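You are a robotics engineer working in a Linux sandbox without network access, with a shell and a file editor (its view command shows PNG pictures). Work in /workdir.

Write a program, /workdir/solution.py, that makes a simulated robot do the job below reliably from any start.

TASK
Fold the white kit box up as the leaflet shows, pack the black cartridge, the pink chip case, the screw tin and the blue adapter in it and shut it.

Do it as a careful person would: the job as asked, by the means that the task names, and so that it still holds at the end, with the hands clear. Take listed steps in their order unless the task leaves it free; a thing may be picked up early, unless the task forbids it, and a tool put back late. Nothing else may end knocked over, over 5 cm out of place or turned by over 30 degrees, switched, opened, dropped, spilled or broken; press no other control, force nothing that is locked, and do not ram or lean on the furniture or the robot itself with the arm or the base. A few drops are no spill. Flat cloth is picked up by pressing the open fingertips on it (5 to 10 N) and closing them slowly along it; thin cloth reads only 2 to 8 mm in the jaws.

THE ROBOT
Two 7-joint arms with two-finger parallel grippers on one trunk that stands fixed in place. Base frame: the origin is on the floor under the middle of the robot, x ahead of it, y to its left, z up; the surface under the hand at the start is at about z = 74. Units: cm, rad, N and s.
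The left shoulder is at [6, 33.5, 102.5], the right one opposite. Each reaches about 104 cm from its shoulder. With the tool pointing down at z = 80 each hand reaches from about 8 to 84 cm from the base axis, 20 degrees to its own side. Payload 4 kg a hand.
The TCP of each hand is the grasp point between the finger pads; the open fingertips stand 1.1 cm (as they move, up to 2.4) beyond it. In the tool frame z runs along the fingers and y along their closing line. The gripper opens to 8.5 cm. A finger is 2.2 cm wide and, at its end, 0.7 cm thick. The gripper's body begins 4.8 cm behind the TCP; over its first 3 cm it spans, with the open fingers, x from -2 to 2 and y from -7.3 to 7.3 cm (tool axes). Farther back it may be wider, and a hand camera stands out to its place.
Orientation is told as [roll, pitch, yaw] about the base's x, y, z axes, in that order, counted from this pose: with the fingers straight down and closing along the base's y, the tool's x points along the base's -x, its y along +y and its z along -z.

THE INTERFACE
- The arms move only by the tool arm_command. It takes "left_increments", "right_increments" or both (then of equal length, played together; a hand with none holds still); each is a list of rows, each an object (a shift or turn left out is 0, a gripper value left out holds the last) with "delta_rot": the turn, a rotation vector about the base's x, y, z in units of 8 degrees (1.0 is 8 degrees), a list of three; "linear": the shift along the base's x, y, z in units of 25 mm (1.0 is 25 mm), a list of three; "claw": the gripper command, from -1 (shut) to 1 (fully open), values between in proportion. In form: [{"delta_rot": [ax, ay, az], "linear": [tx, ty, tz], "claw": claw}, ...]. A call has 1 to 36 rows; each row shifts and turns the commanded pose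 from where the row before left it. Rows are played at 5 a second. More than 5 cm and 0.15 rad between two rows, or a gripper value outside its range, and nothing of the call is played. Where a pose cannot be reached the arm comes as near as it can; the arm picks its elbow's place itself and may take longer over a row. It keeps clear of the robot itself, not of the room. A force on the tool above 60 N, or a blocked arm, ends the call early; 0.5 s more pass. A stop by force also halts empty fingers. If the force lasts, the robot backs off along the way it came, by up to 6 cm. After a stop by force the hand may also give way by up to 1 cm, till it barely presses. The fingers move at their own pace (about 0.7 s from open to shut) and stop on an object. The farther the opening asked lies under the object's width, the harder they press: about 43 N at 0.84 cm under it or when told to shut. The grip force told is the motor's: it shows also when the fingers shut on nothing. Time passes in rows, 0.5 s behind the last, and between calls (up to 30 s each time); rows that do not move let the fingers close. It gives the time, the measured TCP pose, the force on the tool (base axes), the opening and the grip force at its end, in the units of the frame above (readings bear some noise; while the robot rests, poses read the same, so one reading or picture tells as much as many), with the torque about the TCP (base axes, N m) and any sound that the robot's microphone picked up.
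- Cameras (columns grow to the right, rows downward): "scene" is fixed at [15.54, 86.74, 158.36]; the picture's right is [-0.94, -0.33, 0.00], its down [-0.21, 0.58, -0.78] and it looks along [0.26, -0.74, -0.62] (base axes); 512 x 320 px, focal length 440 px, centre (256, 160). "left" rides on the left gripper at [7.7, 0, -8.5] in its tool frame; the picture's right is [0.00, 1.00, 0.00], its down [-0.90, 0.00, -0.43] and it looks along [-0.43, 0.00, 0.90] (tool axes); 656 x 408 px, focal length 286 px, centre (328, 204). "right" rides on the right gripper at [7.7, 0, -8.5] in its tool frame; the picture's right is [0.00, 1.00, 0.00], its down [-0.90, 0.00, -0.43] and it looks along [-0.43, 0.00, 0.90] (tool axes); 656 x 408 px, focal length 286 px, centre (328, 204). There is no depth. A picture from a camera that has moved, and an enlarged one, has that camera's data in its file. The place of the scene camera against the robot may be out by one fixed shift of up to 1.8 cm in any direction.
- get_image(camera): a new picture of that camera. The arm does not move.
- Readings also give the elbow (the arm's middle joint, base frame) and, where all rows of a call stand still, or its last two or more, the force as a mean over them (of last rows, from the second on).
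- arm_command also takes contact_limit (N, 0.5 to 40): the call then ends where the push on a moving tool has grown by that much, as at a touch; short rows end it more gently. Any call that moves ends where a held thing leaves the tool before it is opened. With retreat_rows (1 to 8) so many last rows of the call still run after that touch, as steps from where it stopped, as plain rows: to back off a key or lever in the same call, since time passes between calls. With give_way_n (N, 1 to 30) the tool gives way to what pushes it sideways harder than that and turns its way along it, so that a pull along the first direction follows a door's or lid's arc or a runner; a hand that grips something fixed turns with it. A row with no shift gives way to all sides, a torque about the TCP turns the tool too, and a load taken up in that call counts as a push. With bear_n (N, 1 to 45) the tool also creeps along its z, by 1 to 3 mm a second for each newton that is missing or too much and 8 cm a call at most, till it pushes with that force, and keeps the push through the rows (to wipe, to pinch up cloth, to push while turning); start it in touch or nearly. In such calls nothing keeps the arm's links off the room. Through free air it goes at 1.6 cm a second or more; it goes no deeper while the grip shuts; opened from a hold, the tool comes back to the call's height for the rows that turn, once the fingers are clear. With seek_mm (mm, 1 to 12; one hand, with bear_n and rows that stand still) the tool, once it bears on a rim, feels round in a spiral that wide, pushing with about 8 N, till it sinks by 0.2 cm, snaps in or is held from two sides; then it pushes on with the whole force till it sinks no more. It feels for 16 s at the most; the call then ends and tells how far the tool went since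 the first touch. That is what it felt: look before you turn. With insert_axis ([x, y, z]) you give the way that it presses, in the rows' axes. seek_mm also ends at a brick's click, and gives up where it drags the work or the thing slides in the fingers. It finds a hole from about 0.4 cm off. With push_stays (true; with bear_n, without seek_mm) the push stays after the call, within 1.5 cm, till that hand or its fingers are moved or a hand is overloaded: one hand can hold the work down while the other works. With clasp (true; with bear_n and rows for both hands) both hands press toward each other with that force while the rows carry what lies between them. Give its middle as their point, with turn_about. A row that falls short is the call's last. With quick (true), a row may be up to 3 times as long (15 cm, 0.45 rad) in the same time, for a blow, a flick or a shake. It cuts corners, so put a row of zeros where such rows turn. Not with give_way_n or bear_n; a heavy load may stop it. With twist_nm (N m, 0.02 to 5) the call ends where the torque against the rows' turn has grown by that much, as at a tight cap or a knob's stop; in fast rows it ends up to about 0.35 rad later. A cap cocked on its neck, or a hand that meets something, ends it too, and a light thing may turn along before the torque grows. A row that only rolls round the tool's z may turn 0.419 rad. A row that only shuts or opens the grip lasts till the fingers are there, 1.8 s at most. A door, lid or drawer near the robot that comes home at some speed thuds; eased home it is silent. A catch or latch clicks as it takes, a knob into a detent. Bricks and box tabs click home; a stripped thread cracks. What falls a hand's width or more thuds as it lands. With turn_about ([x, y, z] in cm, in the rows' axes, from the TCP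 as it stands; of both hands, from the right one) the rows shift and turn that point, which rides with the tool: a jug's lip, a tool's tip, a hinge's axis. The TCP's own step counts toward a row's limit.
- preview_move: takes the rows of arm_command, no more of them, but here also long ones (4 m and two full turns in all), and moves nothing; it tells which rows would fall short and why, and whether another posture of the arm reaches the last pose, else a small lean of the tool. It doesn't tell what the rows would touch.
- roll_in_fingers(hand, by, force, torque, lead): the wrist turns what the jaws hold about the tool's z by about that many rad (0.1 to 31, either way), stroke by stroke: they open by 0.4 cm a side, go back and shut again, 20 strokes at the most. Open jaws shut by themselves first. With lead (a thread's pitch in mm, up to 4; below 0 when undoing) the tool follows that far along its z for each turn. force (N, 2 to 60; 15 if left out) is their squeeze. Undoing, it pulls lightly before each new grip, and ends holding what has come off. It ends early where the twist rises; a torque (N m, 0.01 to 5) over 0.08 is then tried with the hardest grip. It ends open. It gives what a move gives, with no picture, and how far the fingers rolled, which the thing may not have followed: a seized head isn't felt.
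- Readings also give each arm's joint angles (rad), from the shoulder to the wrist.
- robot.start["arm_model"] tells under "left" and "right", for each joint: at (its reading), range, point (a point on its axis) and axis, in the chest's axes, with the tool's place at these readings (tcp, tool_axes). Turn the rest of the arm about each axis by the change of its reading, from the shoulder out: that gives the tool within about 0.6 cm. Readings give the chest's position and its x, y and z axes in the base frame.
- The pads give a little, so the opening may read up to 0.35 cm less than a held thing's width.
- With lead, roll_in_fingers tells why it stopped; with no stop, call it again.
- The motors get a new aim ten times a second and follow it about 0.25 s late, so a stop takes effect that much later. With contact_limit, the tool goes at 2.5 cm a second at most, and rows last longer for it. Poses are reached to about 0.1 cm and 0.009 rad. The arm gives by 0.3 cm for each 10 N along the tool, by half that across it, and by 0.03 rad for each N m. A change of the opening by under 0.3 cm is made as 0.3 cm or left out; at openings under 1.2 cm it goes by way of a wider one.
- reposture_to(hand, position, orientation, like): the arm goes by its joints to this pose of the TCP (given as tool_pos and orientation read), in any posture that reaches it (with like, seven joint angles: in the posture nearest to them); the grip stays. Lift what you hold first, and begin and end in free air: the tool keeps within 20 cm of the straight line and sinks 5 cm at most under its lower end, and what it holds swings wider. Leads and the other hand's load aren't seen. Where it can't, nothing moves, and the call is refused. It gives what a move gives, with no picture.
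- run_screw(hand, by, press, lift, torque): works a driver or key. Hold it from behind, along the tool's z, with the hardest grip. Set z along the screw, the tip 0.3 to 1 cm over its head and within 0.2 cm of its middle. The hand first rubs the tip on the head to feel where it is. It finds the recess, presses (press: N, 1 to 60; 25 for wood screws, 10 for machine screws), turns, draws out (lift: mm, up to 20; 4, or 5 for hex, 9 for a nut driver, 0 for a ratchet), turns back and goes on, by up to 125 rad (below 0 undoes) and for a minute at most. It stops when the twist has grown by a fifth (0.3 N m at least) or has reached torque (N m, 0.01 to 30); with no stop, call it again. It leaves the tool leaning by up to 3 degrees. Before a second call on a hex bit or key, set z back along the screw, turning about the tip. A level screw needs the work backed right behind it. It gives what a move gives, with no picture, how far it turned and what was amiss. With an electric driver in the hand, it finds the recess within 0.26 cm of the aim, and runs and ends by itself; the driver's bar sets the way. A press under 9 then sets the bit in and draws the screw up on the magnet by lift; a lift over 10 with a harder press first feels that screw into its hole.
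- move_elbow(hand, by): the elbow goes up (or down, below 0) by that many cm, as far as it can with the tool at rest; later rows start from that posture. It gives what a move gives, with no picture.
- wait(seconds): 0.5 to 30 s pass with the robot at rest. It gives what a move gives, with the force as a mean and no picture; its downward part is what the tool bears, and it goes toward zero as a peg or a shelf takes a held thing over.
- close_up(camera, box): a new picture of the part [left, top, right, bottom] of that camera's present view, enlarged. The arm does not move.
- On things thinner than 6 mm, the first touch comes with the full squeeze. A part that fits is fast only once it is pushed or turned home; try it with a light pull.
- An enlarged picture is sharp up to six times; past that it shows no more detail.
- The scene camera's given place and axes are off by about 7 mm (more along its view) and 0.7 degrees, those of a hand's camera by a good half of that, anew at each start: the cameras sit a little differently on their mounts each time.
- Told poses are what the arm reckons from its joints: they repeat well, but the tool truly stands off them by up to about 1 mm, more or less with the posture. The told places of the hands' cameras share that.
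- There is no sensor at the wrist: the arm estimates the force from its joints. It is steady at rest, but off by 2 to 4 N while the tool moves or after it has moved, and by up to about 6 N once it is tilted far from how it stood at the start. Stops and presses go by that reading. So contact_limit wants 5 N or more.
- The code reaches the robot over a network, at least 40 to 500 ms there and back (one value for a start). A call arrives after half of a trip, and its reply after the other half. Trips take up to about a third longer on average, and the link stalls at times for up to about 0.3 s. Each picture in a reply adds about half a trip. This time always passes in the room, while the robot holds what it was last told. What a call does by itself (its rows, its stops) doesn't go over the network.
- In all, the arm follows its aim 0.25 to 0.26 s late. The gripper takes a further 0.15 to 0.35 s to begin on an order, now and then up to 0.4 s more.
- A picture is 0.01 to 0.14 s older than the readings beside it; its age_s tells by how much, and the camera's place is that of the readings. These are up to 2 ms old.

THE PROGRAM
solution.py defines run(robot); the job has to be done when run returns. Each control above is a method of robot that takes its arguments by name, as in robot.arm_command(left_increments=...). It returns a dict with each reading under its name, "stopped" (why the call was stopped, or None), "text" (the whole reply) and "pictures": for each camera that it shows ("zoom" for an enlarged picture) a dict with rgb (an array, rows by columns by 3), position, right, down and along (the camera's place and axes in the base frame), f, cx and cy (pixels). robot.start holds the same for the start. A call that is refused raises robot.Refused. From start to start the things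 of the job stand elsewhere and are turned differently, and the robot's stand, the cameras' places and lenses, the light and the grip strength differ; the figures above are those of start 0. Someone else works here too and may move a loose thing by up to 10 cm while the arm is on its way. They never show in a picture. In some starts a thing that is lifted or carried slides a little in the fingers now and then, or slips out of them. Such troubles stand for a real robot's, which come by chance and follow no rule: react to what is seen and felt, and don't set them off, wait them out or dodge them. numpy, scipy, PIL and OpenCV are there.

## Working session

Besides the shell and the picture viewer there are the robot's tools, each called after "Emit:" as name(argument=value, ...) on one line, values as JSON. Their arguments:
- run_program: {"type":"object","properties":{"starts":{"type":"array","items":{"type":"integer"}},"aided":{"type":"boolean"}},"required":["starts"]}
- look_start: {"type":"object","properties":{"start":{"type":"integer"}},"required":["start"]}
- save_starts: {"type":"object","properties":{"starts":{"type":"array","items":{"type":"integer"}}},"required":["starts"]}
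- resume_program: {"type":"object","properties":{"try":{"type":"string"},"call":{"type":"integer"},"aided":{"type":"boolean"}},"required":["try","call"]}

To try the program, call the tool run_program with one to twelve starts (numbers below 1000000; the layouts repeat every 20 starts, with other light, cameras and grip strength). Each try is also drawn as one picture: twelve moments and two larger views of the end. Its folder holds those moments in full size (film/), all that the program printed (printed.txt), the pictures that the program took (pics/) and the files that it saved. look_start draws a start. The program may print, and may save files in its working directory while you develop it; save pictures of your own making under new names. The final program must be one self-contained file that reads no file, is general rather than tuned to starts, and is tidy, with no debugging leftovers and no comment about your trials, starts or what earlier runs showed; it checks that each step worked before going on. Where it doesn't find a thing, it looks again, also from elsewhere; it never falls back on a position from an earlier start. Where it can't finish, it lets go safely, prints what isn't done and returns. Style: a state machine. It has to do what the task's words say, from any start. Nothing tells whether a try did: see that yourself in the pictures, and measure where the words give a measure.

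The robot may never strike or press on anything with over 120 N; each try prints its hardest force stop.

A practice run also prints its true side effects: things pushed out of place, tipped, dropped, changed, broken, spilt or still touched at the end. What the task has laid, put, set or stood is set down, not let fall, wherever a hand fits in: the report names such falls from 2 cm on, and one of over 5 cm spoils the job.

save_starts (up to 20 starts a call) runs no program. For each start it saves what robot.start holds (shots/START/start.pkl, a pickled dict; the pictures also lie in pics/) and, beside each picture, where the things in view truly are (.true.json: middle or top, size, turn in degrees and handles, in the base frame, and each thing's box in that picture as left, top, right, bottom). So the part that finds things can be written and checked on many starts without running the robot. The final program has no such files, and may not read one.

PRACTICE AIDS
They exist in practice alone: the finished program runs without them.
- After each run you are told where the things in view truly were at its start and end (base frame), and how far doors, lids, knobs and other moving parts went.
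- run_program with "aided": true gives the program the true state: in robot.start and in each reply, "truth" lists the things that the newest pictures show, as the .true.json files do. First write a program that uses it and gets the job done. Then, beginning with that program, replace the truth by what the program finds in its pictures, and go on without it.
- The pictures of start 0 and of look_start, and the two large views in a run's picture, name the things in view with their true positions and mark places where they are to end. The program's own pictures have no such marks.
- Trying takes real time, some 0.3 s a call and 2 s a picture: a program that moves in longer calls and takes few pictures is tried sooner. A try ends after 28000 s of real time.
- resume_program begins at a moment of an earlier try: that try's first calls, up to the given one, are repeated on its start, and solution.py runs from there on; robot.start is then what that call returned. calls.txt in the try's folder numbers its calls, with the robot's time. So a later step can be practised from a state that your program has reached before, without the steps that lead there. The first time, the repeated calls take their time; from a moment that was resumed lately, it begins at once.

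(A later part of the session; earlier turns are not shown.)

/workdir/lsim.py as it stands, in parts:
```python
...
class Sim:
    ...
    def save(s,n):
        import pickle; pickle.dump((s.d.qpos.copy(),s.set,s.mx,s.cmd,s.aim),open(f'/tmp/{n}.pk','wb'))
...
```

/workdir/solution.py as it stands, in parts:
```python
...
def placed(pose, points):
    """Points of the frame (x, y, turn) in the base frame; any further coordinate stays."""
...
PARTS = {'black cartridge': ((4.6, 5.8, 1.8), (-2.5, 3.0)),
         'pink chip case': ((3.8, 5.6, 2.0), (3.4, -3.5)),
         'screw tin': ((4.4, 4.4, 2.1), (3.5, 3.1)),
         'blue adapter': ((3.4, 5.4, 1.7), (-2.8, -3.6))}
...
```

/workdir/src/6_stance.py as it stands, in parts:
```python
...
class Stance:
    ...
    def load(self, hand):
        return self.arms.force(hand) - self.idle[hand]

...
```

View /workdir/v/a.png

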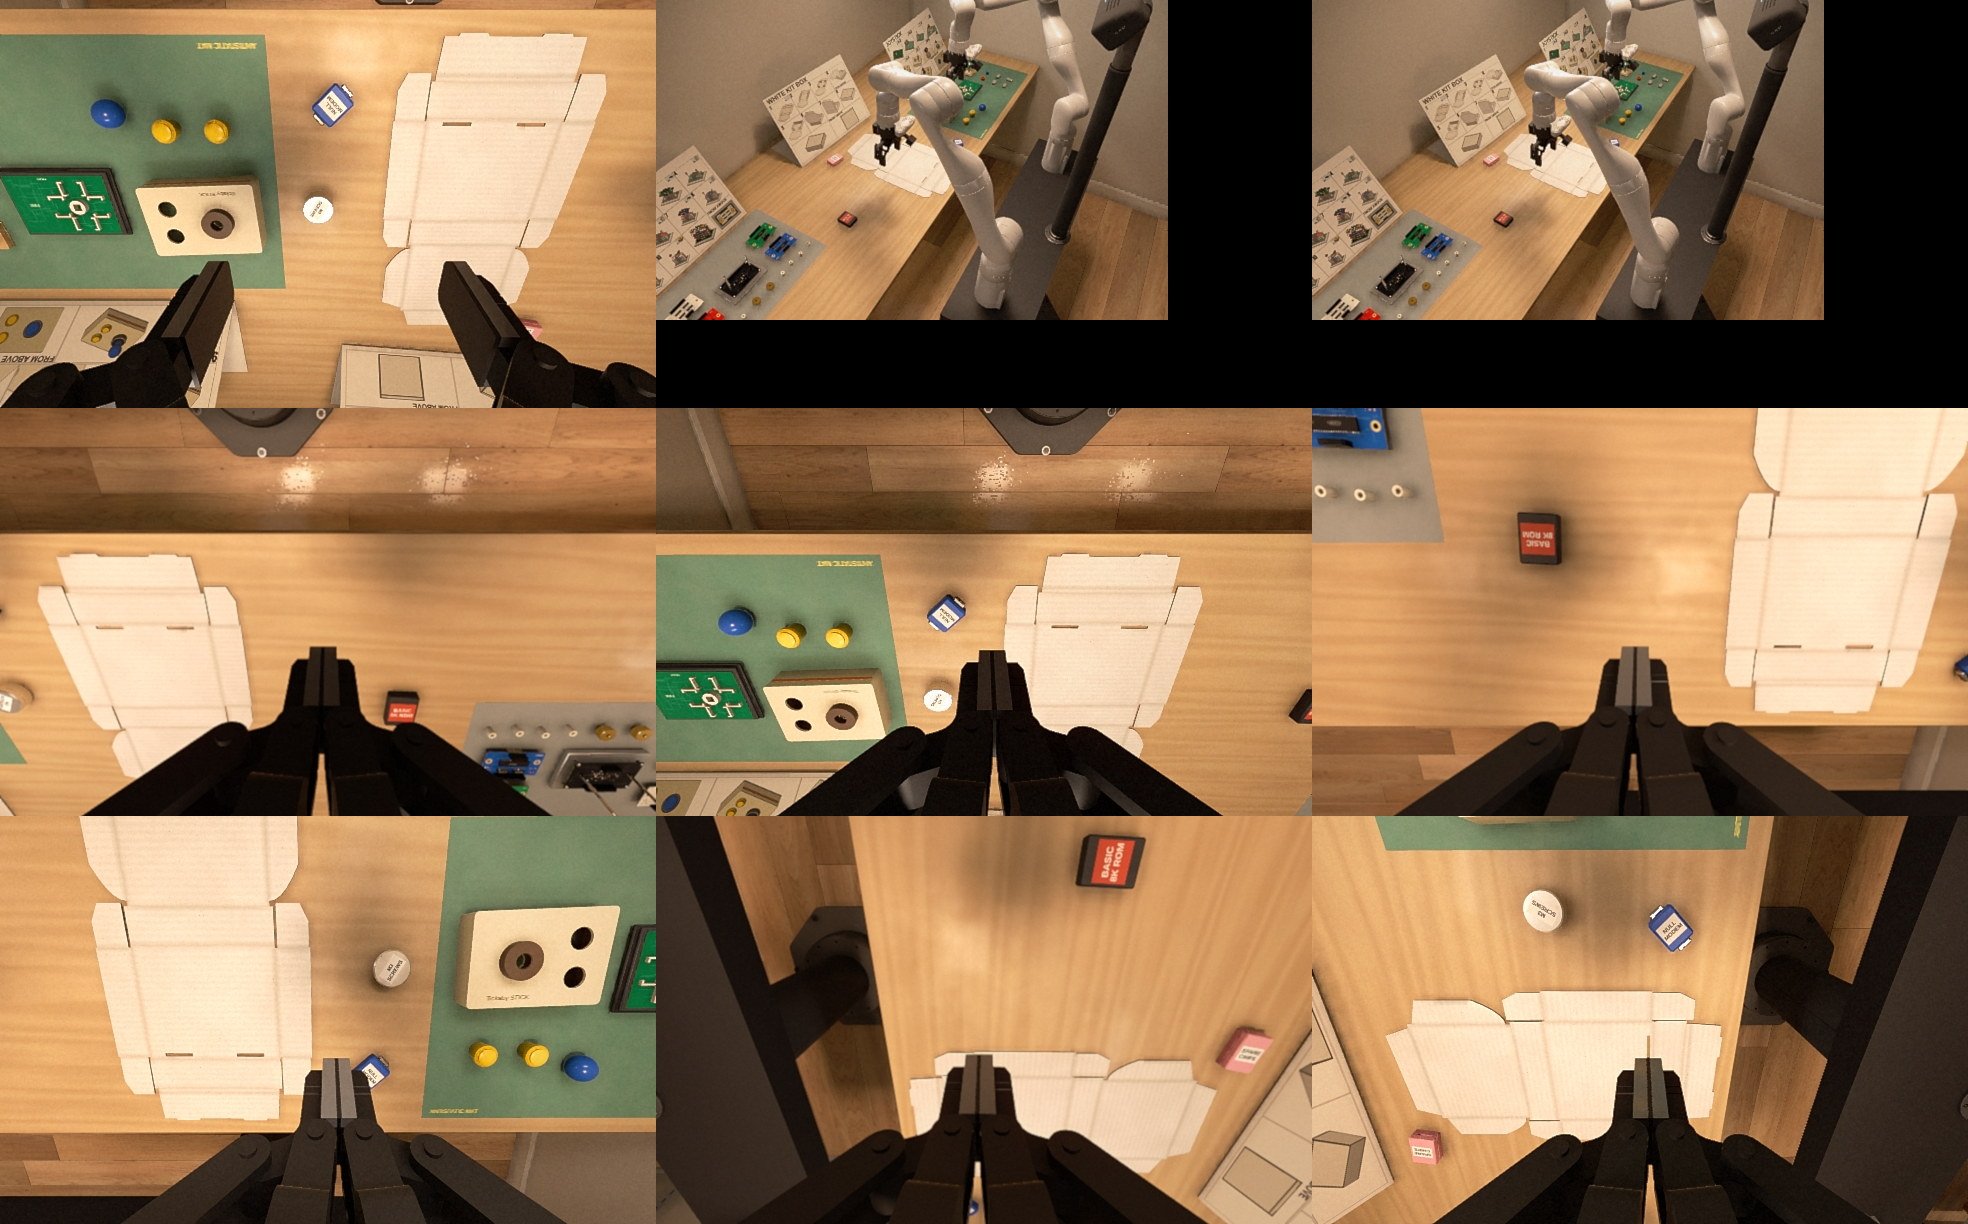

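```bash
cd /workdir && cat > v/pk.py <<'E'
import sys,glob,pickle
sys.path.insert(0,'/workdir')
def frames(run):
    """list of log entries with pictures, each with 'files' {cam: path} and accumulated truth"""
    d=f'/workdir/runs/{run}'; L=pickle.load(open(d+'/log.pkl','rb'))
    import json,numpy as np
    fs=sorted(glob.glob(d+'/pics/*.png')); out=[]
    js={}
    for f in fs:
        try: js[f]=json.load(open(f[:-4]+'.json'))
        except Exception as e: pass
    return L,fs,js
if __name__=='__main__':
    L,fs,js=frames('038_start7'); print(len(fs),len(js),sum(len(e['pictures']) for e in L)); f=fs[10]; print(f,js.get(f)); print([ (e['call'],e['what']) for e in L[:12]]); print([f.split('/')[-1] for f in fs[:20]]); e=L[4]; print({k:v for k,v in e.items() if k not in('truth','text')}); print(e['truth'][:2])
E
python3 v/pk.py; cat > v/mm.py <<'E'
import sys,glob
from PIL import Image,ImageDraw
# mm.py run cols scale idx...
fs=sorted(glob.glob(f'/workdir/runs/{sys.argv[1]}/pics/*.png')); c=int(sys.argv[2]); k=float(sys.argv[3]); I=[int(a) for a in sys.argv[4:]]
w,h=int(656*k),int(408*k); W=Image.new('RGB',(w*c,h*((len(I)+c-1)//c)))
for j,i in enumerate(I):
    im=Image.open(fs[i]).resize((w,h),Image.LANCZOS); ImageDraw.Draw(im).text((4,4),f"{i} {fs[i].split('/')[-1]}",fill=(0,255,255)); W.paste(im,(w*(j%c),h*(j//c)))
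W.save('/workdir/v/a.png')
E
python3 v/mm.py 038_start7 4 0.72 10 11 12 13 14 23 24 30 31 32 33 34 43 44 48 49
```

```text
98 98 98
/workdir/runs/038_start7/pics/015_left.png {'position': [53.61, 18.22, 96.68], 'right': [1.0, 0.0021, -0.0035], 'down': [0.0034, -0.9028, 0.4302], 'along': [-0.0023, -0.4302, -0.9028], 'f': 285.7, 'cx': 328.0, 'cy': 204.0, 'age_s': 0.017}
[(0, 'start'), (1, 'get_image'), (2, 'arm_command'), (3, 'arm_command'), (4, 'get_image'), (5, 'get_image'), (6, 'arm_command'), (7, 'get_image'), (8, 'get_image'), (9, 'arm_command'), (10, 'get_image'), (11, 'get_image')]
['000_left.png', '000_right.png', '000_scene.png', '001_scene.png', '004_left.png', '005_right.png', '008_left.png', '009_right.png', '011_left.png', '012_right.png', '015_left.png', '016_right.png', '021_left.png', '033_left.png', '034_right.png', '037_left.png', '038_right.png', '043_right.png', '055_left.png', '056_right.png']
{'stopped': None, 'taken': '', 'wall': 1798210195.8681102, 'call': 4, 'what': 'get_image', 'state': 'survey', 'pictures': {'left': {'position': array([ 28.25,  19.84, 108.8 ]), 'right': array([-0.   ,  1.   ,  0.005]), 'down': array([ 0.904 , -0.0021,  0.4274]), 'along': array([ 0.4274,  0.0045, -0.904 ]), 'f': 285.7, 'cx': 328.0, 'cy': 204.0, 'age_s': 0.024}}}
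[{'name': 'white kit box', 'centre': [53.7, -4.5, 74.1], 'size': [17.3, 14.8, 0.3], 'yaw': -90.0, 'tilt': 0, 'foot_top_z': [74.0, 74.3]}, {'name': 'black cartridge', 'centre': [60.9, 31.5, 74.9], 'size': [4.6, 5.8, 1.8], 'yaw': 87.0, 'tilt': 0, 'foot_top_z': [74.0, 75.8]}]
```

View /workdir/v/a.png

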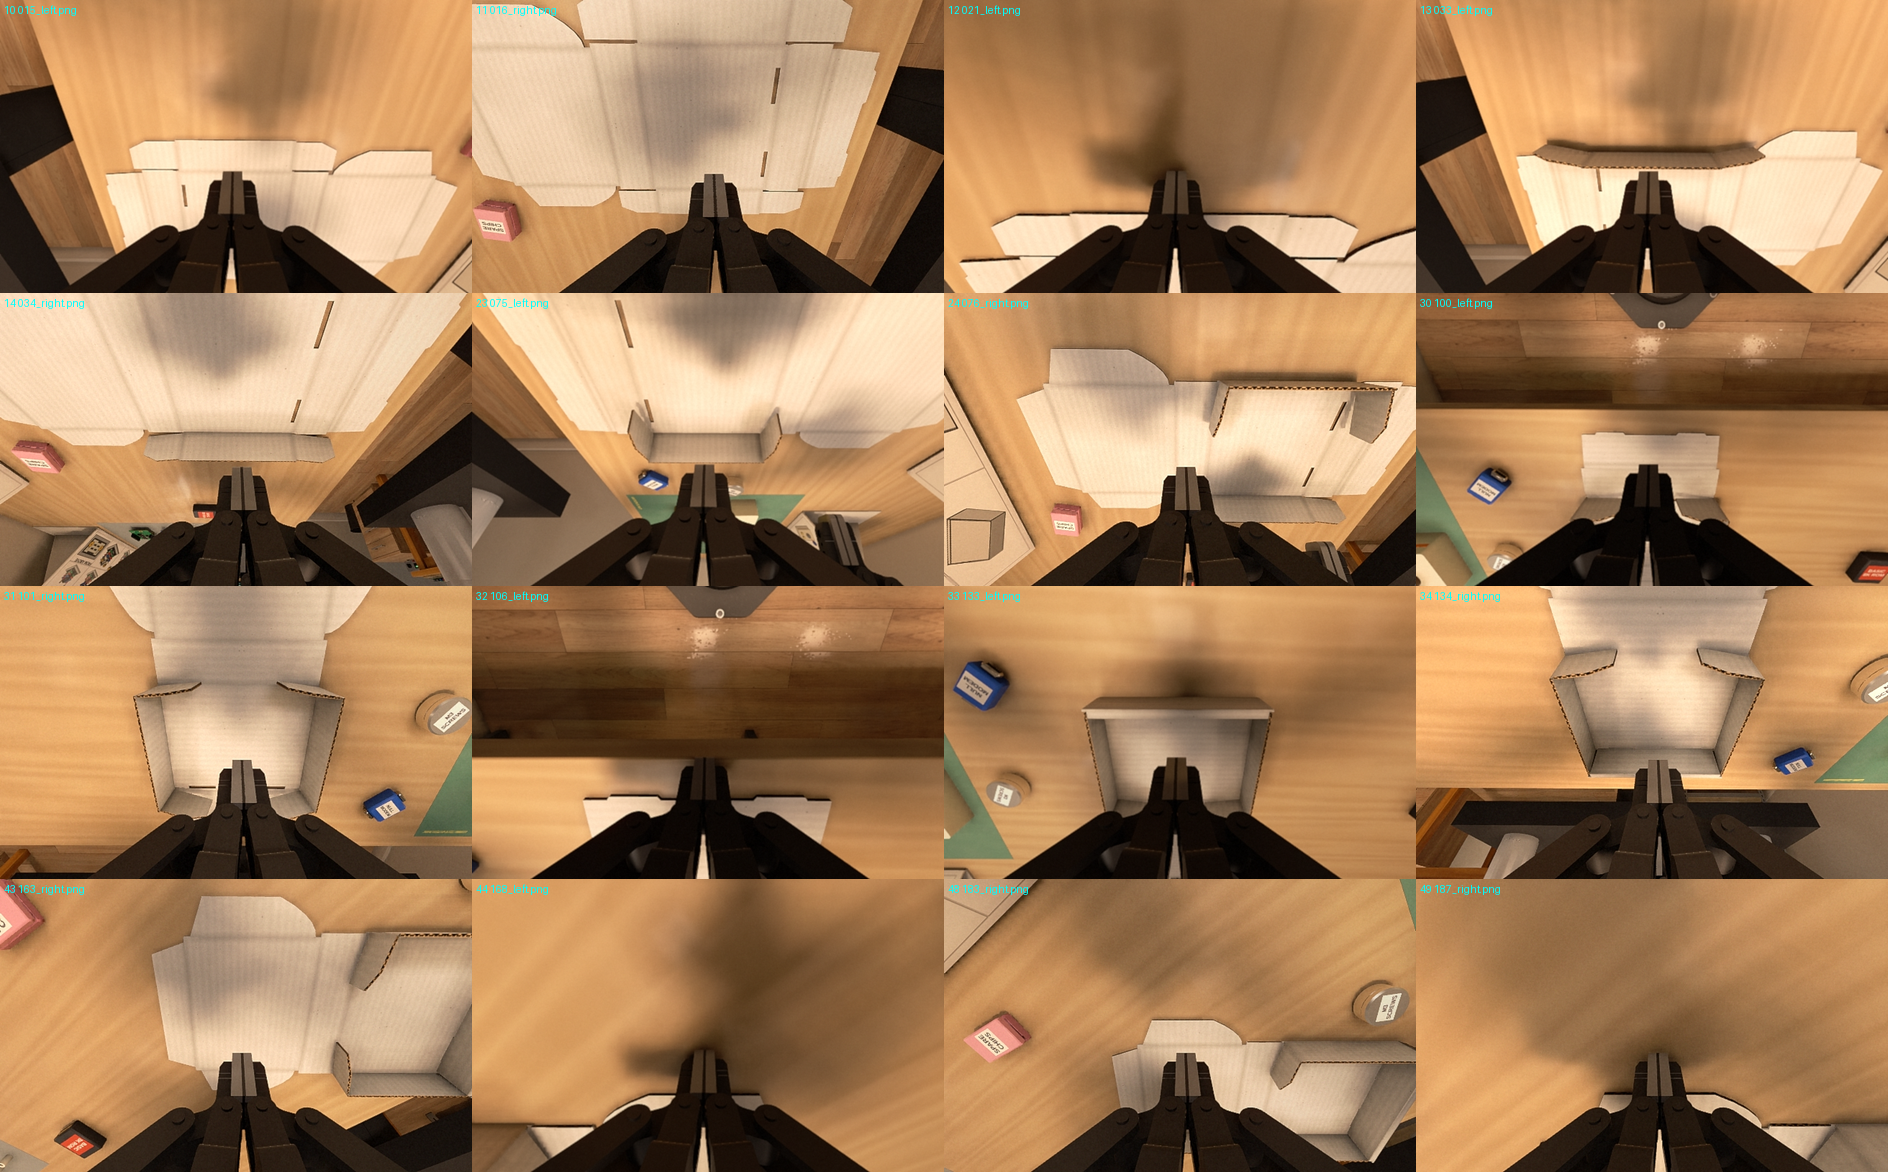

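```bash
cd /workdir && python3 - <<'E'
import pickle
L=pickle.load(open('/workdir/runs/038_start7/log.pkl','rb'))
P=[(e['state'],c) for e in L for c in e['pictures']]
print([(i,p[0][:9],p[1][0]) for i,p in enumerate(P) if i>58])
E
python3 v/mm.py 038_start7 4 0.72 62 63 64 65 66 67 68 69 70 82 83 84 85 86 87 88 89 90 91 92 94 95 96 97
```

```text
[(59, 'fold the ', 'l'), (60, 'fold the ', 'l'), (61, 'fold the ', 'r'), (62, 'raise the', 'l'), (63, 'raise the', 'r'), (64, 'raise the', 'l'), (65, 'raise the', 'r'), (66, 'pack a pa', 'l'), (67, 'pack a pa', 'l'), (68, 'pack a pa', 'l'), (69, 'pack a pa', 'l'), (70, 'pack a pa', 'l'), (71, 'move a pa', 'l'), (72, 'move a pa', 'l'), (73, 'move a pa', 'l'), (74, 'slide the', 'l'), (75, 'slide the', 'r'), (76, 'slide the', 'l'), (77, 'slide the', 'r'), (78, 'pack a pa', 'r'), (79, 'pack a pa', 'r'), (80, 'pack a pa', 'r'), (81, 'pack a pa', 'r'), (82, 'pack a pa', 'r'), (83, 'pack a pa', 'r'), (84, 'pack a pa', 'r'), (85, 'pack a pa', 'r'), (86, 'pack a pa', 'r'), (87, 'pack a pa', 'r'), (88, 'pack a pa', 'r'), (89, 'pack a pa', 'r'), (90, 'pack a pa', 'r'), (91, 'pack a pa', 'r'), (92, 'pack a pa', 'r'), (93, 'shut the ', 'l'), (94, 'shut the ', 'r'), (95, 'shut the ', 'r'), (96, 'shut the ', 'l'), (97, 'shut the ', 'r')]
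```

View /workdir/v/a.png

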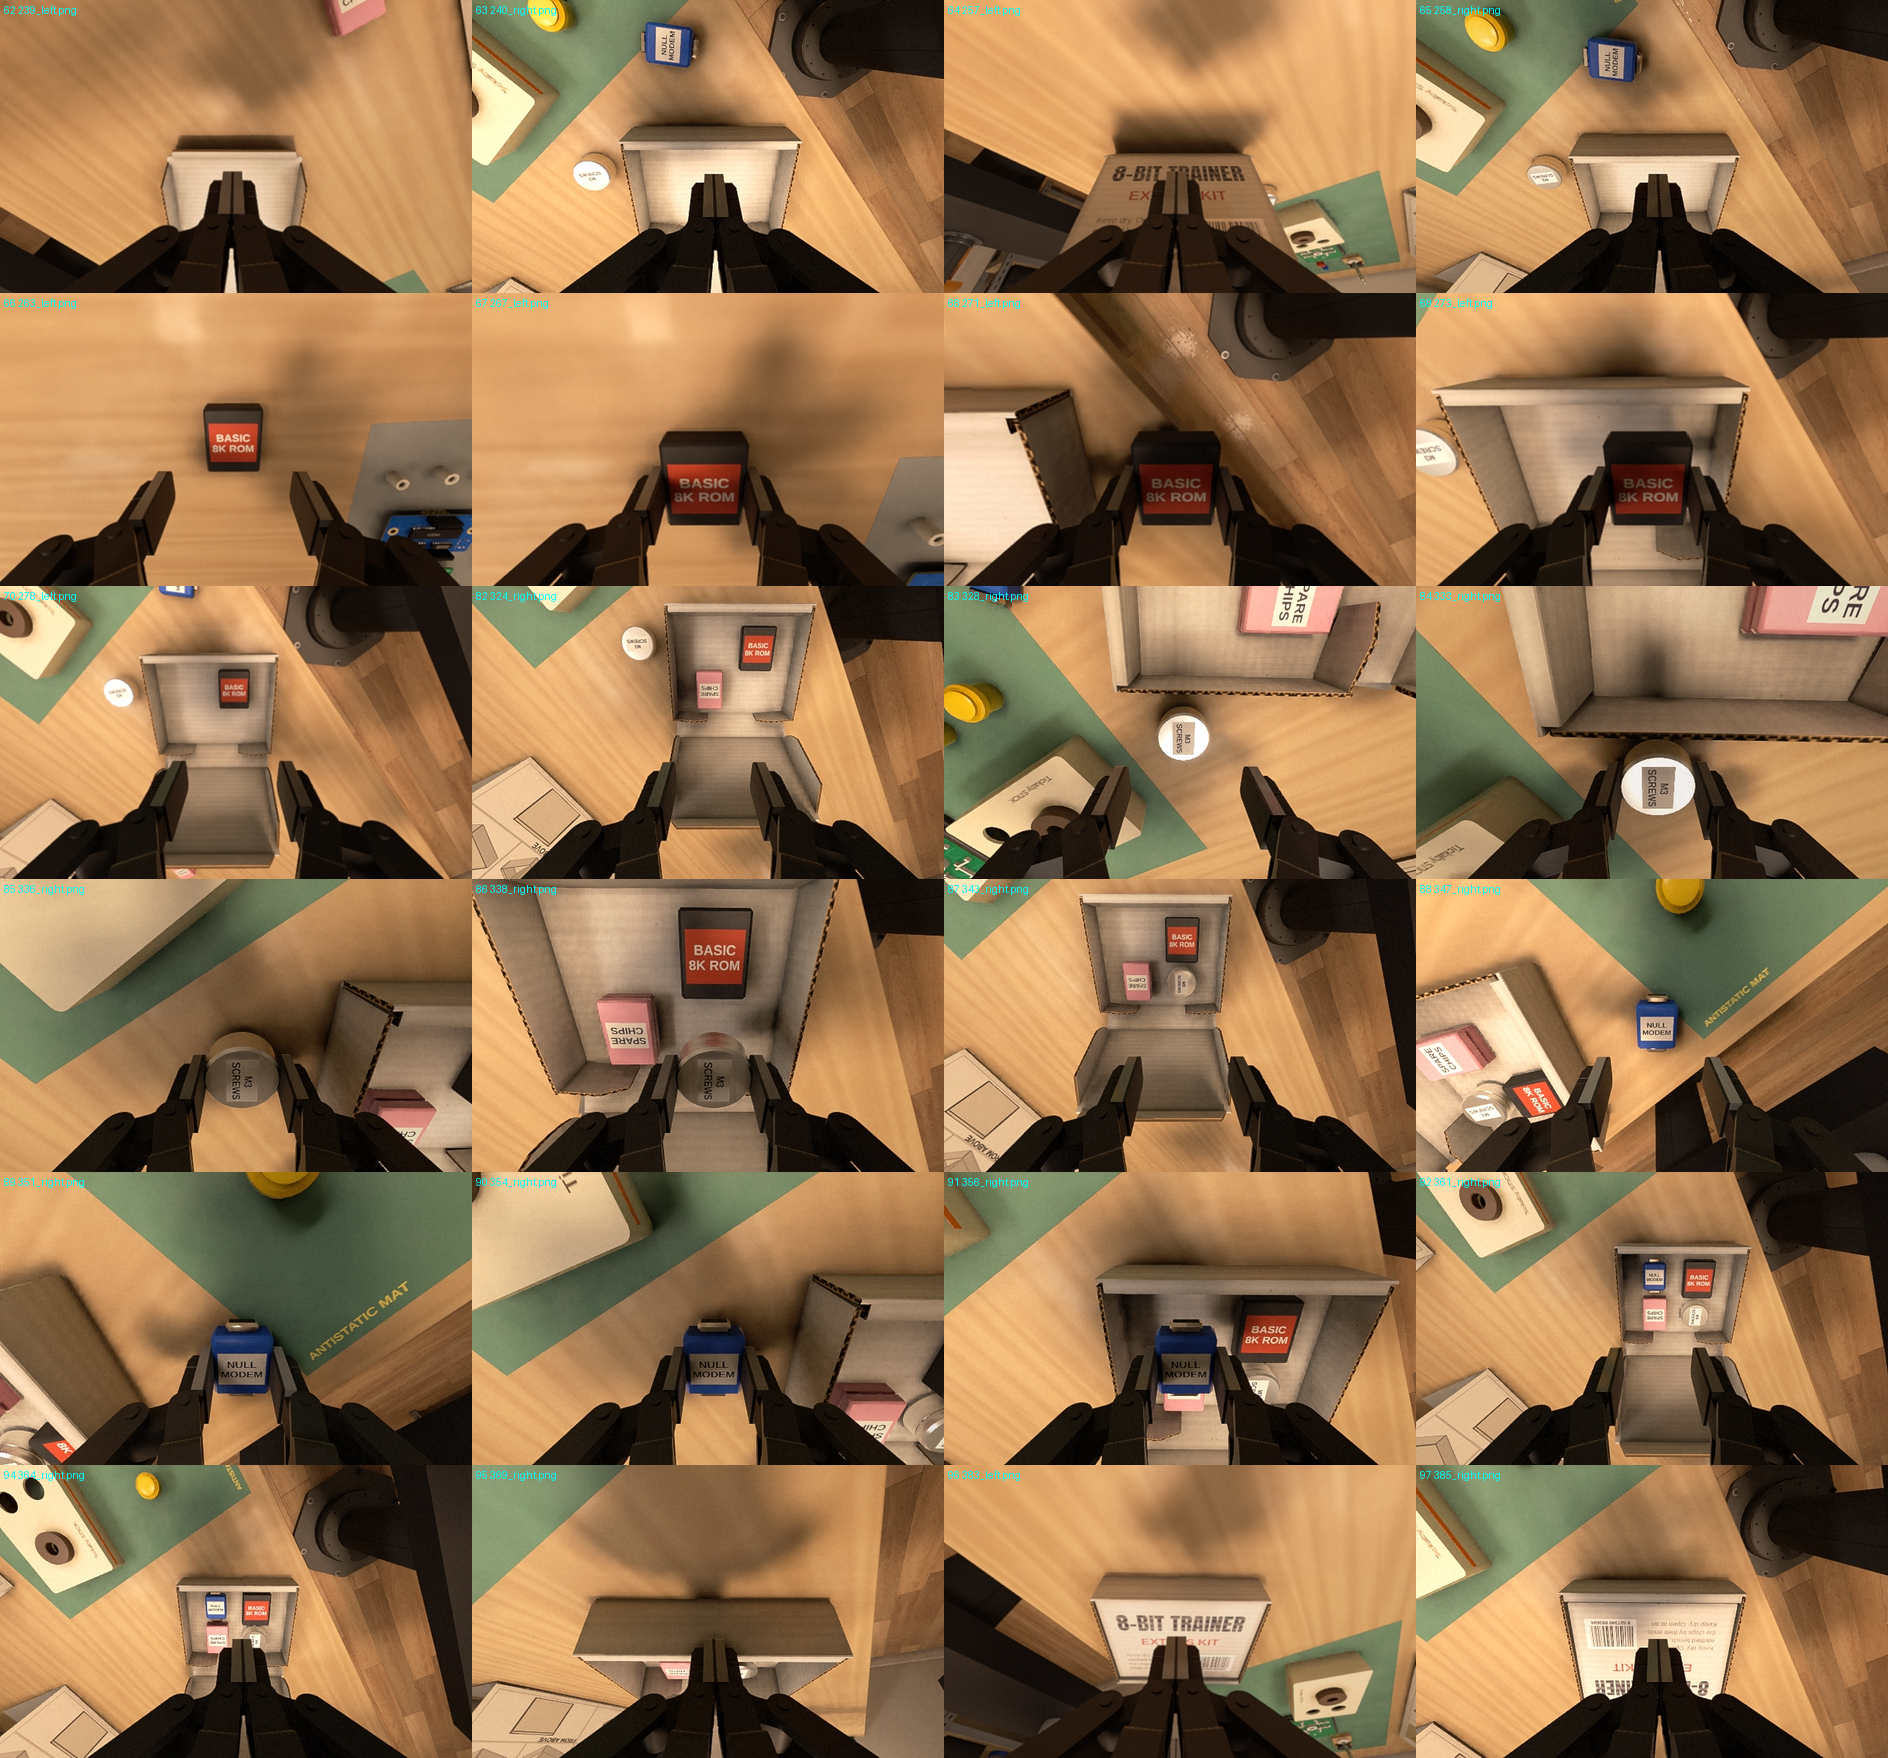

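```bash
cd /workdir && python3 - <<'E'
from PIL import Image,ImageDraw
w,h=394,245
W=Image.new('RGB',(w*5,h*8))
for n in range(20):
    for k,c in enumerate(('left','right')):
        j=2*n+k; im=Image.open(f'shots/{n}/pics/000_{c}.png').resize((w,h),Image.LANCZOS); ImageDraw.Draw(im).text((4,4),f'{n}{c[0]}',fill=(0,255,255)); W.paste(im,(w*(j%5),h*(j//5)))
W.save('v/a.png')
E
```

```text
(no output)
```

View /workdir/v/a.png

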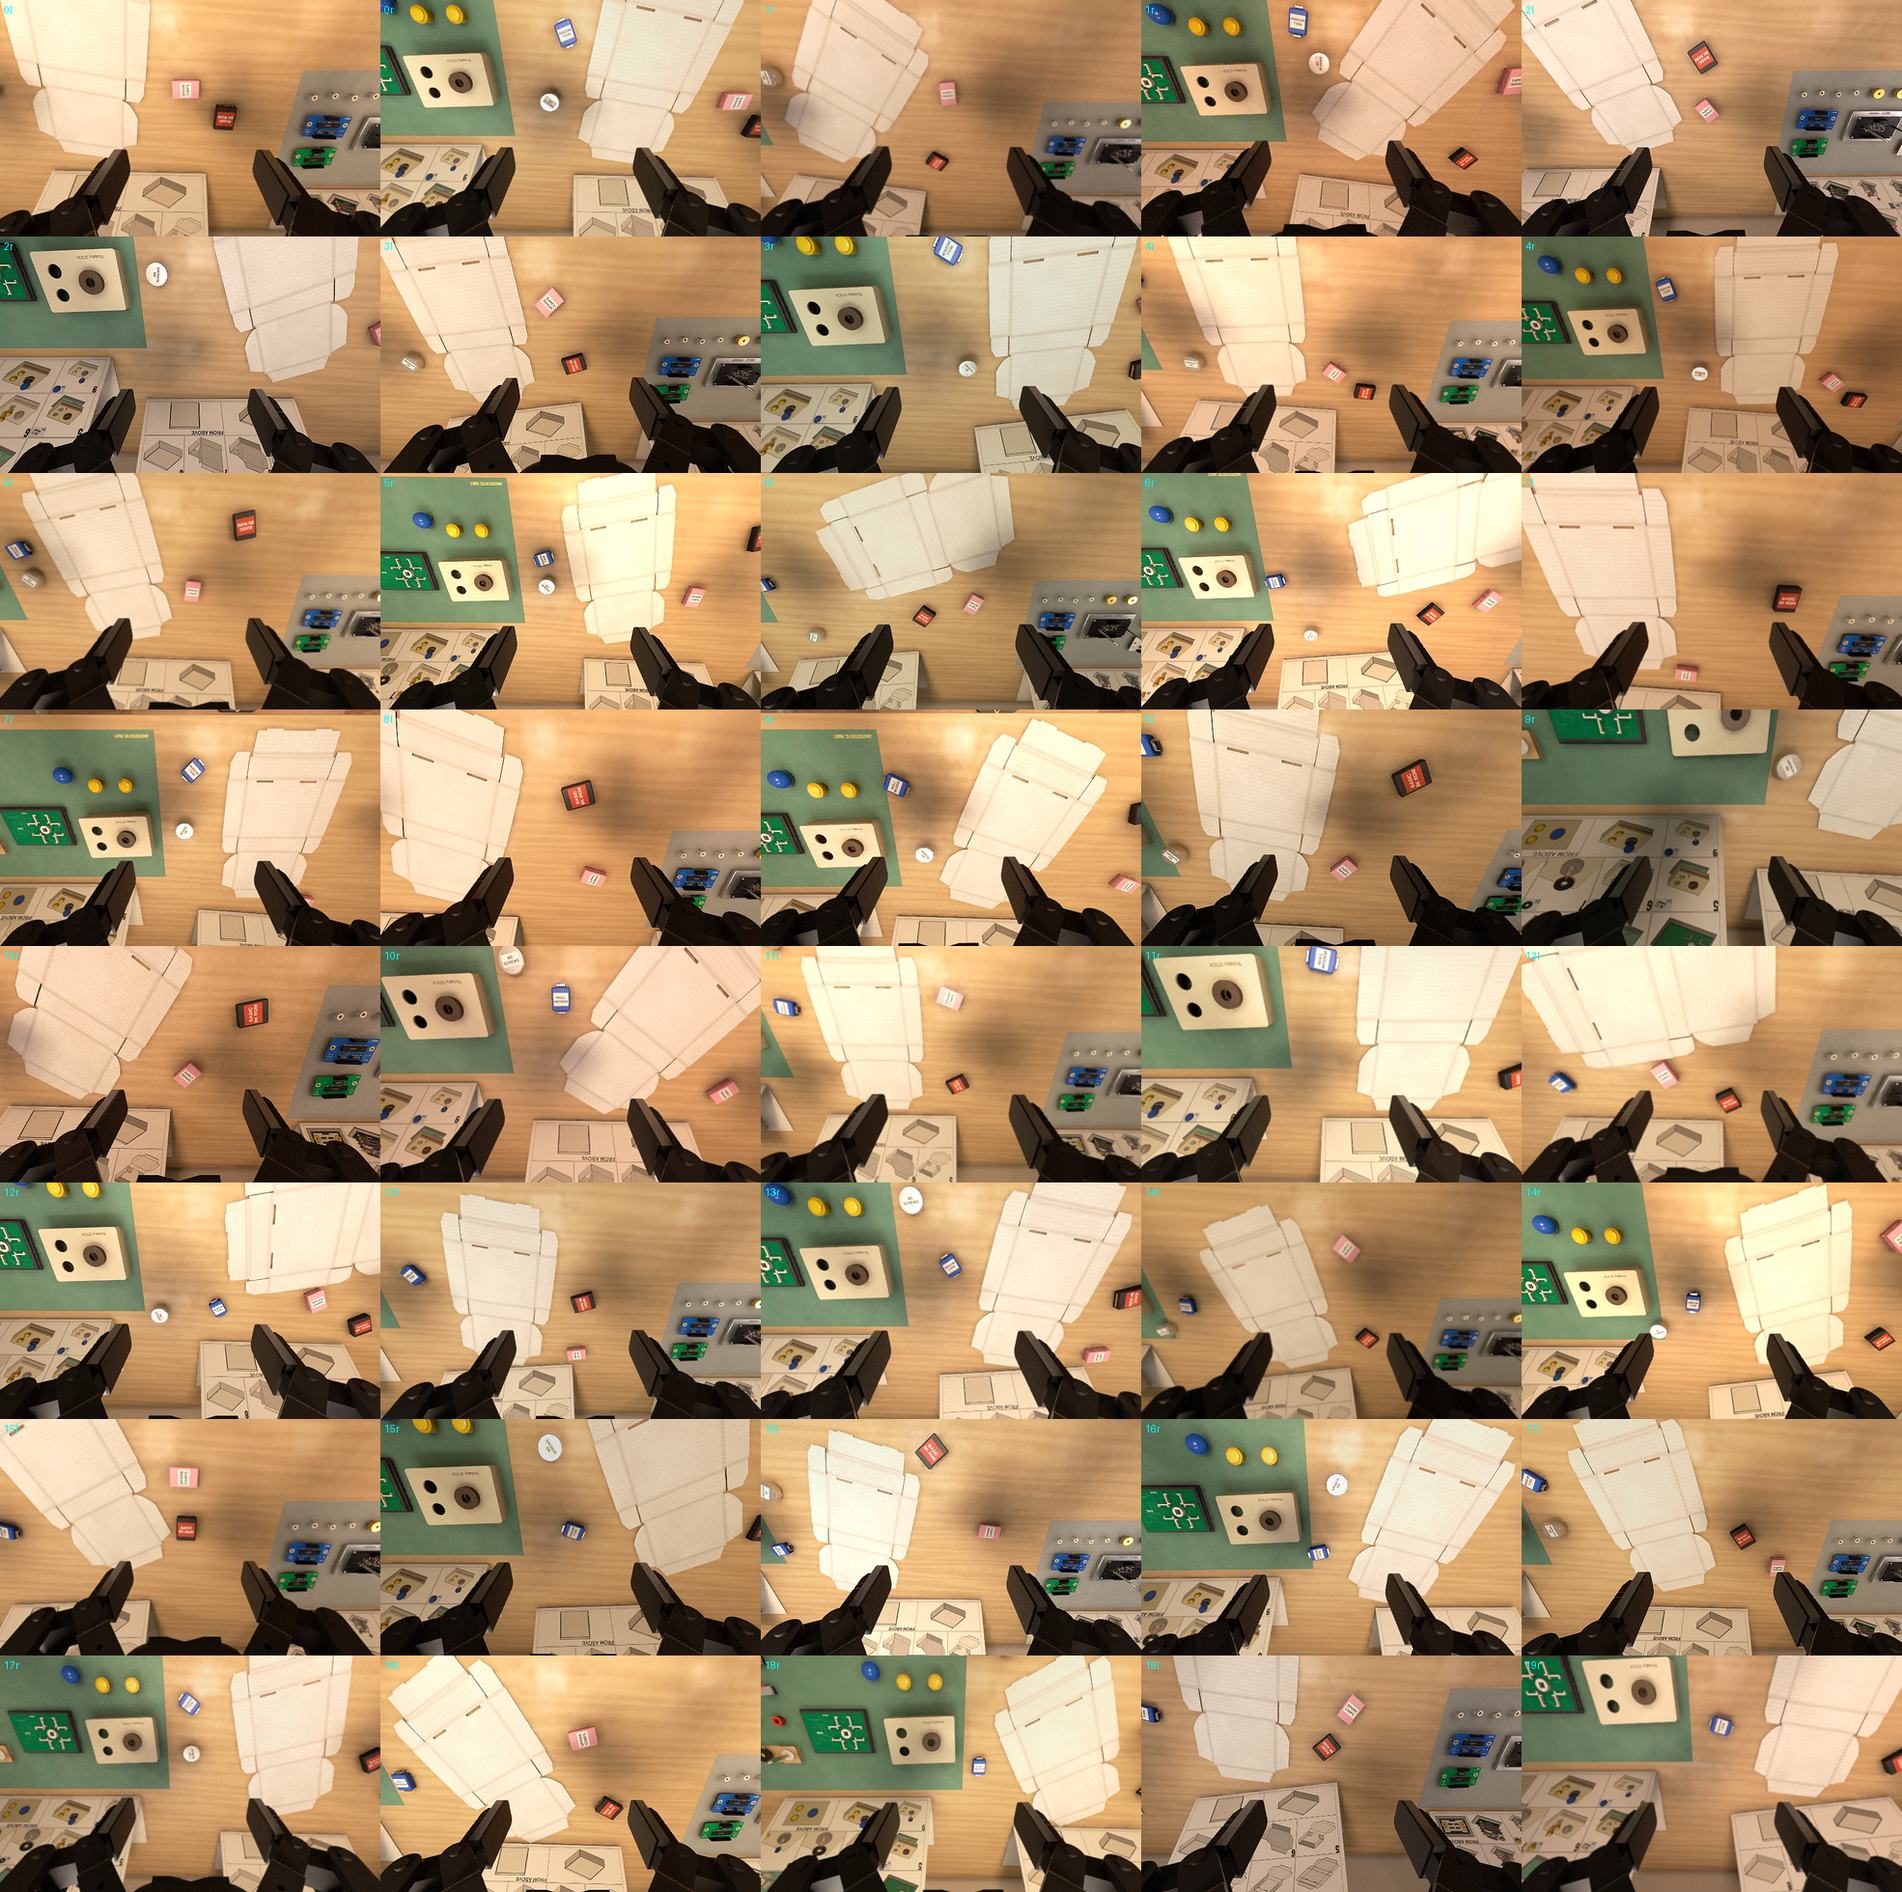

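```bash
cd /workdir && cat > v/pk.py <<'E'
import sys,glob,pickle,json,numpy as np
from PIL import Image
sys.path.insert(0,'/workdir')
def short(n): return n.replace('white kit box','').strip() or 'box'
def frames(run):
    """one dict per picture: cam, pic (lazy rgb), reading (last arm reading), truth (accumulated), live (in view now), state, call"""
    d=f'/workdir/runs/{run}'; L=pickle.load(open(d+'/log.pkl','rb')); fs=sorted(glob.glob(d+'/pics/*.png'))
    T={}; out=[]; k=0; reading=None
    for e in L:
        live={short(t['name']):t for t in e.get('truth') or []}; T.update(live)
        if 'left_tool_pos' in e: reading=e
        for c in sorted(e['pictures']):
            assert fs[k].endswith(c+'.png'),(fs[k],c)
            out.append(dict(i=k,cam=c,file=fs[k],pic=dict(e['pictures'][c]),reading=reading,truth=dict(T),live=live,state=e['state'],call=e['call'])); k+=1
    return out
def pic(f): return dict(f['pic'],rgb=np.array(Image.open(f['file']).convert('RGB')))
def shot(n):
    s=pickle.load(open(f'/workdir/shots/{n}/start.pkl','rb')); T={}
    for f in glob.glob(f'/workdir/shots/{n}/pics/*.true.json'):
        d=json.load(open(f)); d=d if isinstance(d,list) else d.get('things',d)
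        for t in d: T[short(t['name'])]=t
    return s,T
def proj(p,X):
    Q=(np.asarray(X,float)-p['position'])@np.array([p['right'],p['down'],p['along']]).T
    return Q[...,:2]/Q[...,2:]*p['f']+[p['cx'],p['cy']]
E
python3 - <<'E'
import sys; sys.path.insert(0,'v')
from pk import *
import cv2
from solution import PARTS,placed
rows=[]
for run in ('038_start7','038_start6','038_start0'):
    F=frames(run); row=[]
    for name in PARTS:
        best=[f for f in F if f['cam']!='scene' and name in f['live'] and f['state']=='pack a part']
        def d(f):
            t=f['live'][name]; return np.linalg.norm(np.array(t['centre'])-f['pic']['position'])
        best=[f for f in best if d(f)>15]; f=min(best,key=d); t=f['live'][name]
        g=np.stack(np.meshgrid(np.arange(-4,4,.02)+.01,np.arange(-4,4,.02)+.01),-1)
        X=placed([*t['centre'][:2],t['yaw']+90],np.dstack([g,np.full(g.shape[:2],t['foot_top_z'][1])]))
        q=proj(f['pic'],X).astype('f4')-.5; im=cv2.remap(pic(f)['rgb'],q[...,0],q[...,1],cv2.INTER_CUBIC)
        for k in range(0,400,50): im[k,::4]=(0,255,0); im[::4,k]=(0,255,0)
        row.append(im); print(name,t['size'],t['foot_top_z'])
    rows.append(np.hstack(row))
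Image.fromarray(np.vstack(rows)).save('v/a.png')
E
```

```text
black cartridge [4.6, 5.8, 1.8] [74.3, 76.1]
pink chip case [3.8, 5.6, 2.0] [74.3, 76.3]
screw tin [4.4, 4.4, 2.1] [74.0, 76.1]
blue adapter [3.4, 5.4, 1.7] [74.0, 75.7]
black cartridge [4.6, 5.8, 1.8] [74.3, 76.1]
pink chip case [3.8, 5.6, 2.0] [74.0, 76.0]
screw tin [4.4, 4.4, 2.1] [74.0, 76.1]
blue adapter [3.4, 5.4, 1.7] [74.0, 75.7]
black cartridge [4.6, 5.8, 1.8] [74.3, 76.1]
pink chip case [3.8, 5.6, 2.0] [74.0, 76.0]
screw tin [4.4, 4.4, 2.1] [74.0, 76.1]
blue adapter [3.4, 5.4, 1.7] [74.0, 75.7]
```

View /workdir/v/a.png

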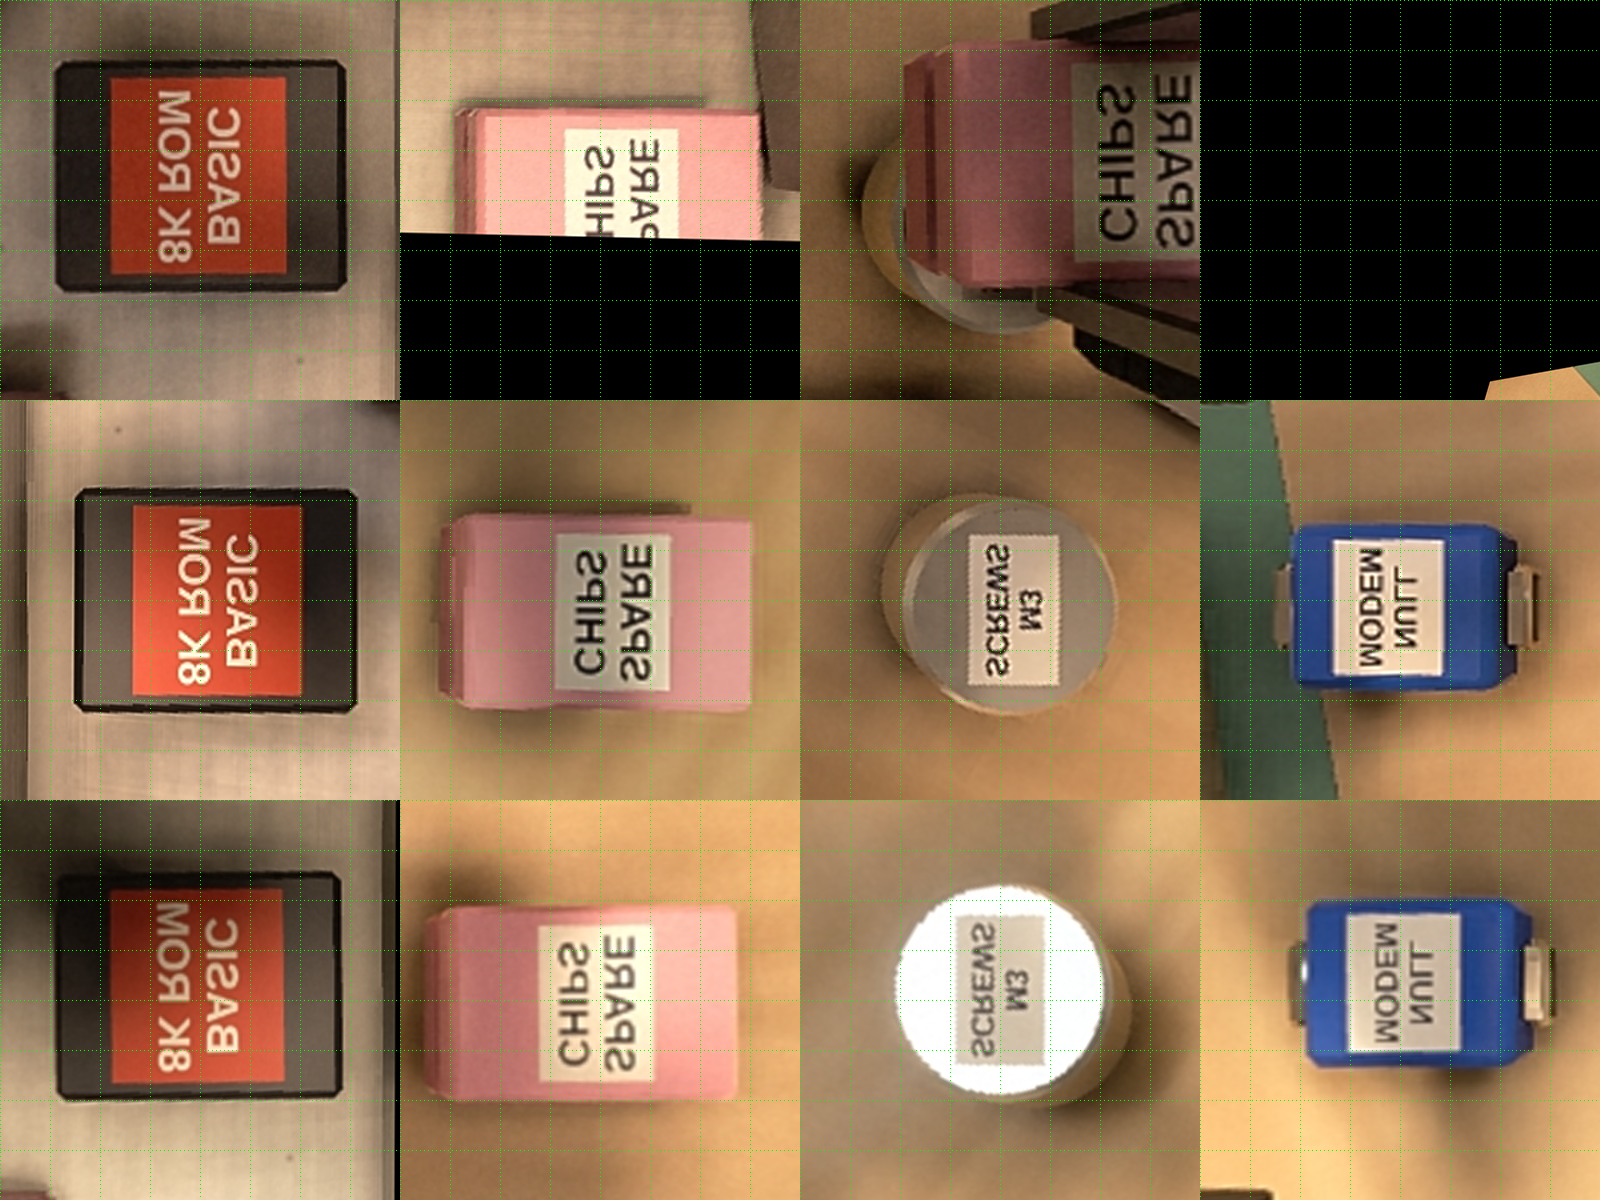

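```bash
cd /workdir && python3 - <<'E'
import sys; sys.path.insert(0,'v')
from pk import *
import cv2
from solution import PARTS,placed
from collections import defaultdict
S=defaultdict(list)
Z={'black cartridge':{'red':[(1.4,0),(-1.4,0),(1.4,1),(-1.4,-1)],'black':[(2.3,0),(-2.3,0)]},'pink chip case':{'pink':[(2,0),(-2,0)],'plabel':[(0,0),(.9,0),(-.9,0)]},'blue adapter':{'blue':[(1.6,0),(-1.6,0)]},'screw tin':{'tin':[(1.5,0),(-1.5,0)]},
   'box':{'card':[(0,0),(3,3),(-3,-3),(18,0),(18,4),(-10,0)],'wood':[(0,15),(0,-15),(20,14),(20,-14),(10,15),(10,-15)]}}
for n in range(20):
    s,T=shot(n)
    for c in ('left','right'):
        p=s['pictures'][c]; rgb=cv2.GaussianBlur(p['rgb'].astype('f4'),(0,0),1); row={}
        for name,zs in Z.items():
            if name not in T: continue
            t=T[name]
            for z,P in zs.items():
                q=proj(p,placed([*t['centre'][:2],t['yaw']+90],np.c_[P,np.full(len(P),t['foot_top_z'][1])])).astype(int)
                q=q[(q[:,0]>3)&(q[:,0]<652)&(q[:,1]>3)&(q[:,1]<250)]
                if len(q): row[z]=np.median(rgb[q[:,1],q[:,0]],0)
        for z,v in row.items():
            l=np.log(v+8); w=np.log(row['wood']+8) if 'wood' in row else l*np.nan
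            S[z].append([l[0]-l[1],l[2]-l[1],v.mean(),l[0]-l[1]-w[0]+w[1],l[2]-l[1]-w[2]+w[1],(l-w).mean()])
np.set_printoptions(precision=2,suppress=True,linewidth=200)
for z,v in S.items(): print(z,len(v)); print(np.nanpercentile(v,[0,10,50,90,100],axis=0).T.tolist() and '  '.join(str(np.round(x,2)) for x in np.nanpercentile(v,[0,10,50,90,100],axis=0).T))
E
```

```text
red 23
[0.07 0.42 0.82 0.93 0.99]  [-0.54 -0.45 -0.34 -0.18 -0.11]  [ 52.94  72.86  95.57 134.12 156.85]  [-0.13  0.17  0.56  0.67  0.72]  [-0.12 -0.04  0.04  0.21  0.27]  [-0.95 -0.85 -0.53 -0.34 -0.05]
black 23
[0.13 0.14 0.25 0.45 0.81]  [-0.42 -0.32 -0.2  -0.13 -0.08]  [ 26.59  37.88  57.03 100.71 110.49]  [-0.12 -0.11 -0.01  0.2   0.53]  [-0.04  0.07  0.2   0.26  0.3 ]  [-1.52 -1.31 -0.95 -0.51 -0.39]
pink 23
[0.15 0.26 0.39 0.49 0.52]  [-0.18 -0.12 -0.08 -0.02 -0.01]  [147.82 152.01 177.02 206.19 224.26]  [-0.09 -0.02  0.12  0.18  0.23]  [0.27 0.29 0.32 0.36 0.38]  [-0.21 -0.06  0.13  0.22  0.26]
plabel 20
[0.02 0.04 0.09 0.21 0.25]  [-0.18 -0.16 -0.12 -0.08 -0.03]  [140.31 160.99 194.26 227.92 242.48]  [-0.26 -0.22 -0.17 -0.11 -0.  ]  [0.22 0.23 0.28 0.33 0.36]  [-0.12  0.04  0.2   0.32  0.36]
card 40
[0.   0.02 0.07 0.13 0.19]  [-0.21 -0.16 -0.14 -0.1  -0.08]  [183.78 202.51 224.42 239.93 245.62]  [-0.3  -0.25 -0.18 -0.16 -0.15]  [0.22 0.24 0.27 0.29 0.33]  [0.25 0.3  0.33 0.4  0.48]
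wood 40
[0.2  0.23 0.26 0.31 0.37]  [-0.45 -0.43 -0.4  -0.36 -0.34]  [123.94 141.66 163.55 178.78 186.27]  [0. 0. 0. 0. 0.]  [0. 0. 0. 0. 0.]  [0. 0. 0. 0. 0.]
blue 29
[-0.36 -0.23 -0.07  0.06  0.21]  [-0.14 -0.    0.32  0.48  0.56]  [ 32.48  82.24 125.54 168.41 200.89]  [-0.59 -0.51 -0.37 -0.2  -0.05]  [0.24 0.4  0.74 0.9  0.92]  [-1.37 -0.6  -0.23  0.08  0.23]
tin 22
[-0.01 -0.    0.05  0.15  0.16]  [-0.23 -0.17 -0.07 -0.02  0.  ]  [138.56 154.59 211.16 250.06 253.14]  [-0.31 -0.28 -0.22 -0.11 -0.1 ]  [0.19 0.21 0.31 0.41 0.42]  [-0.14 -0.04  0.27  0.45  0.62]
```

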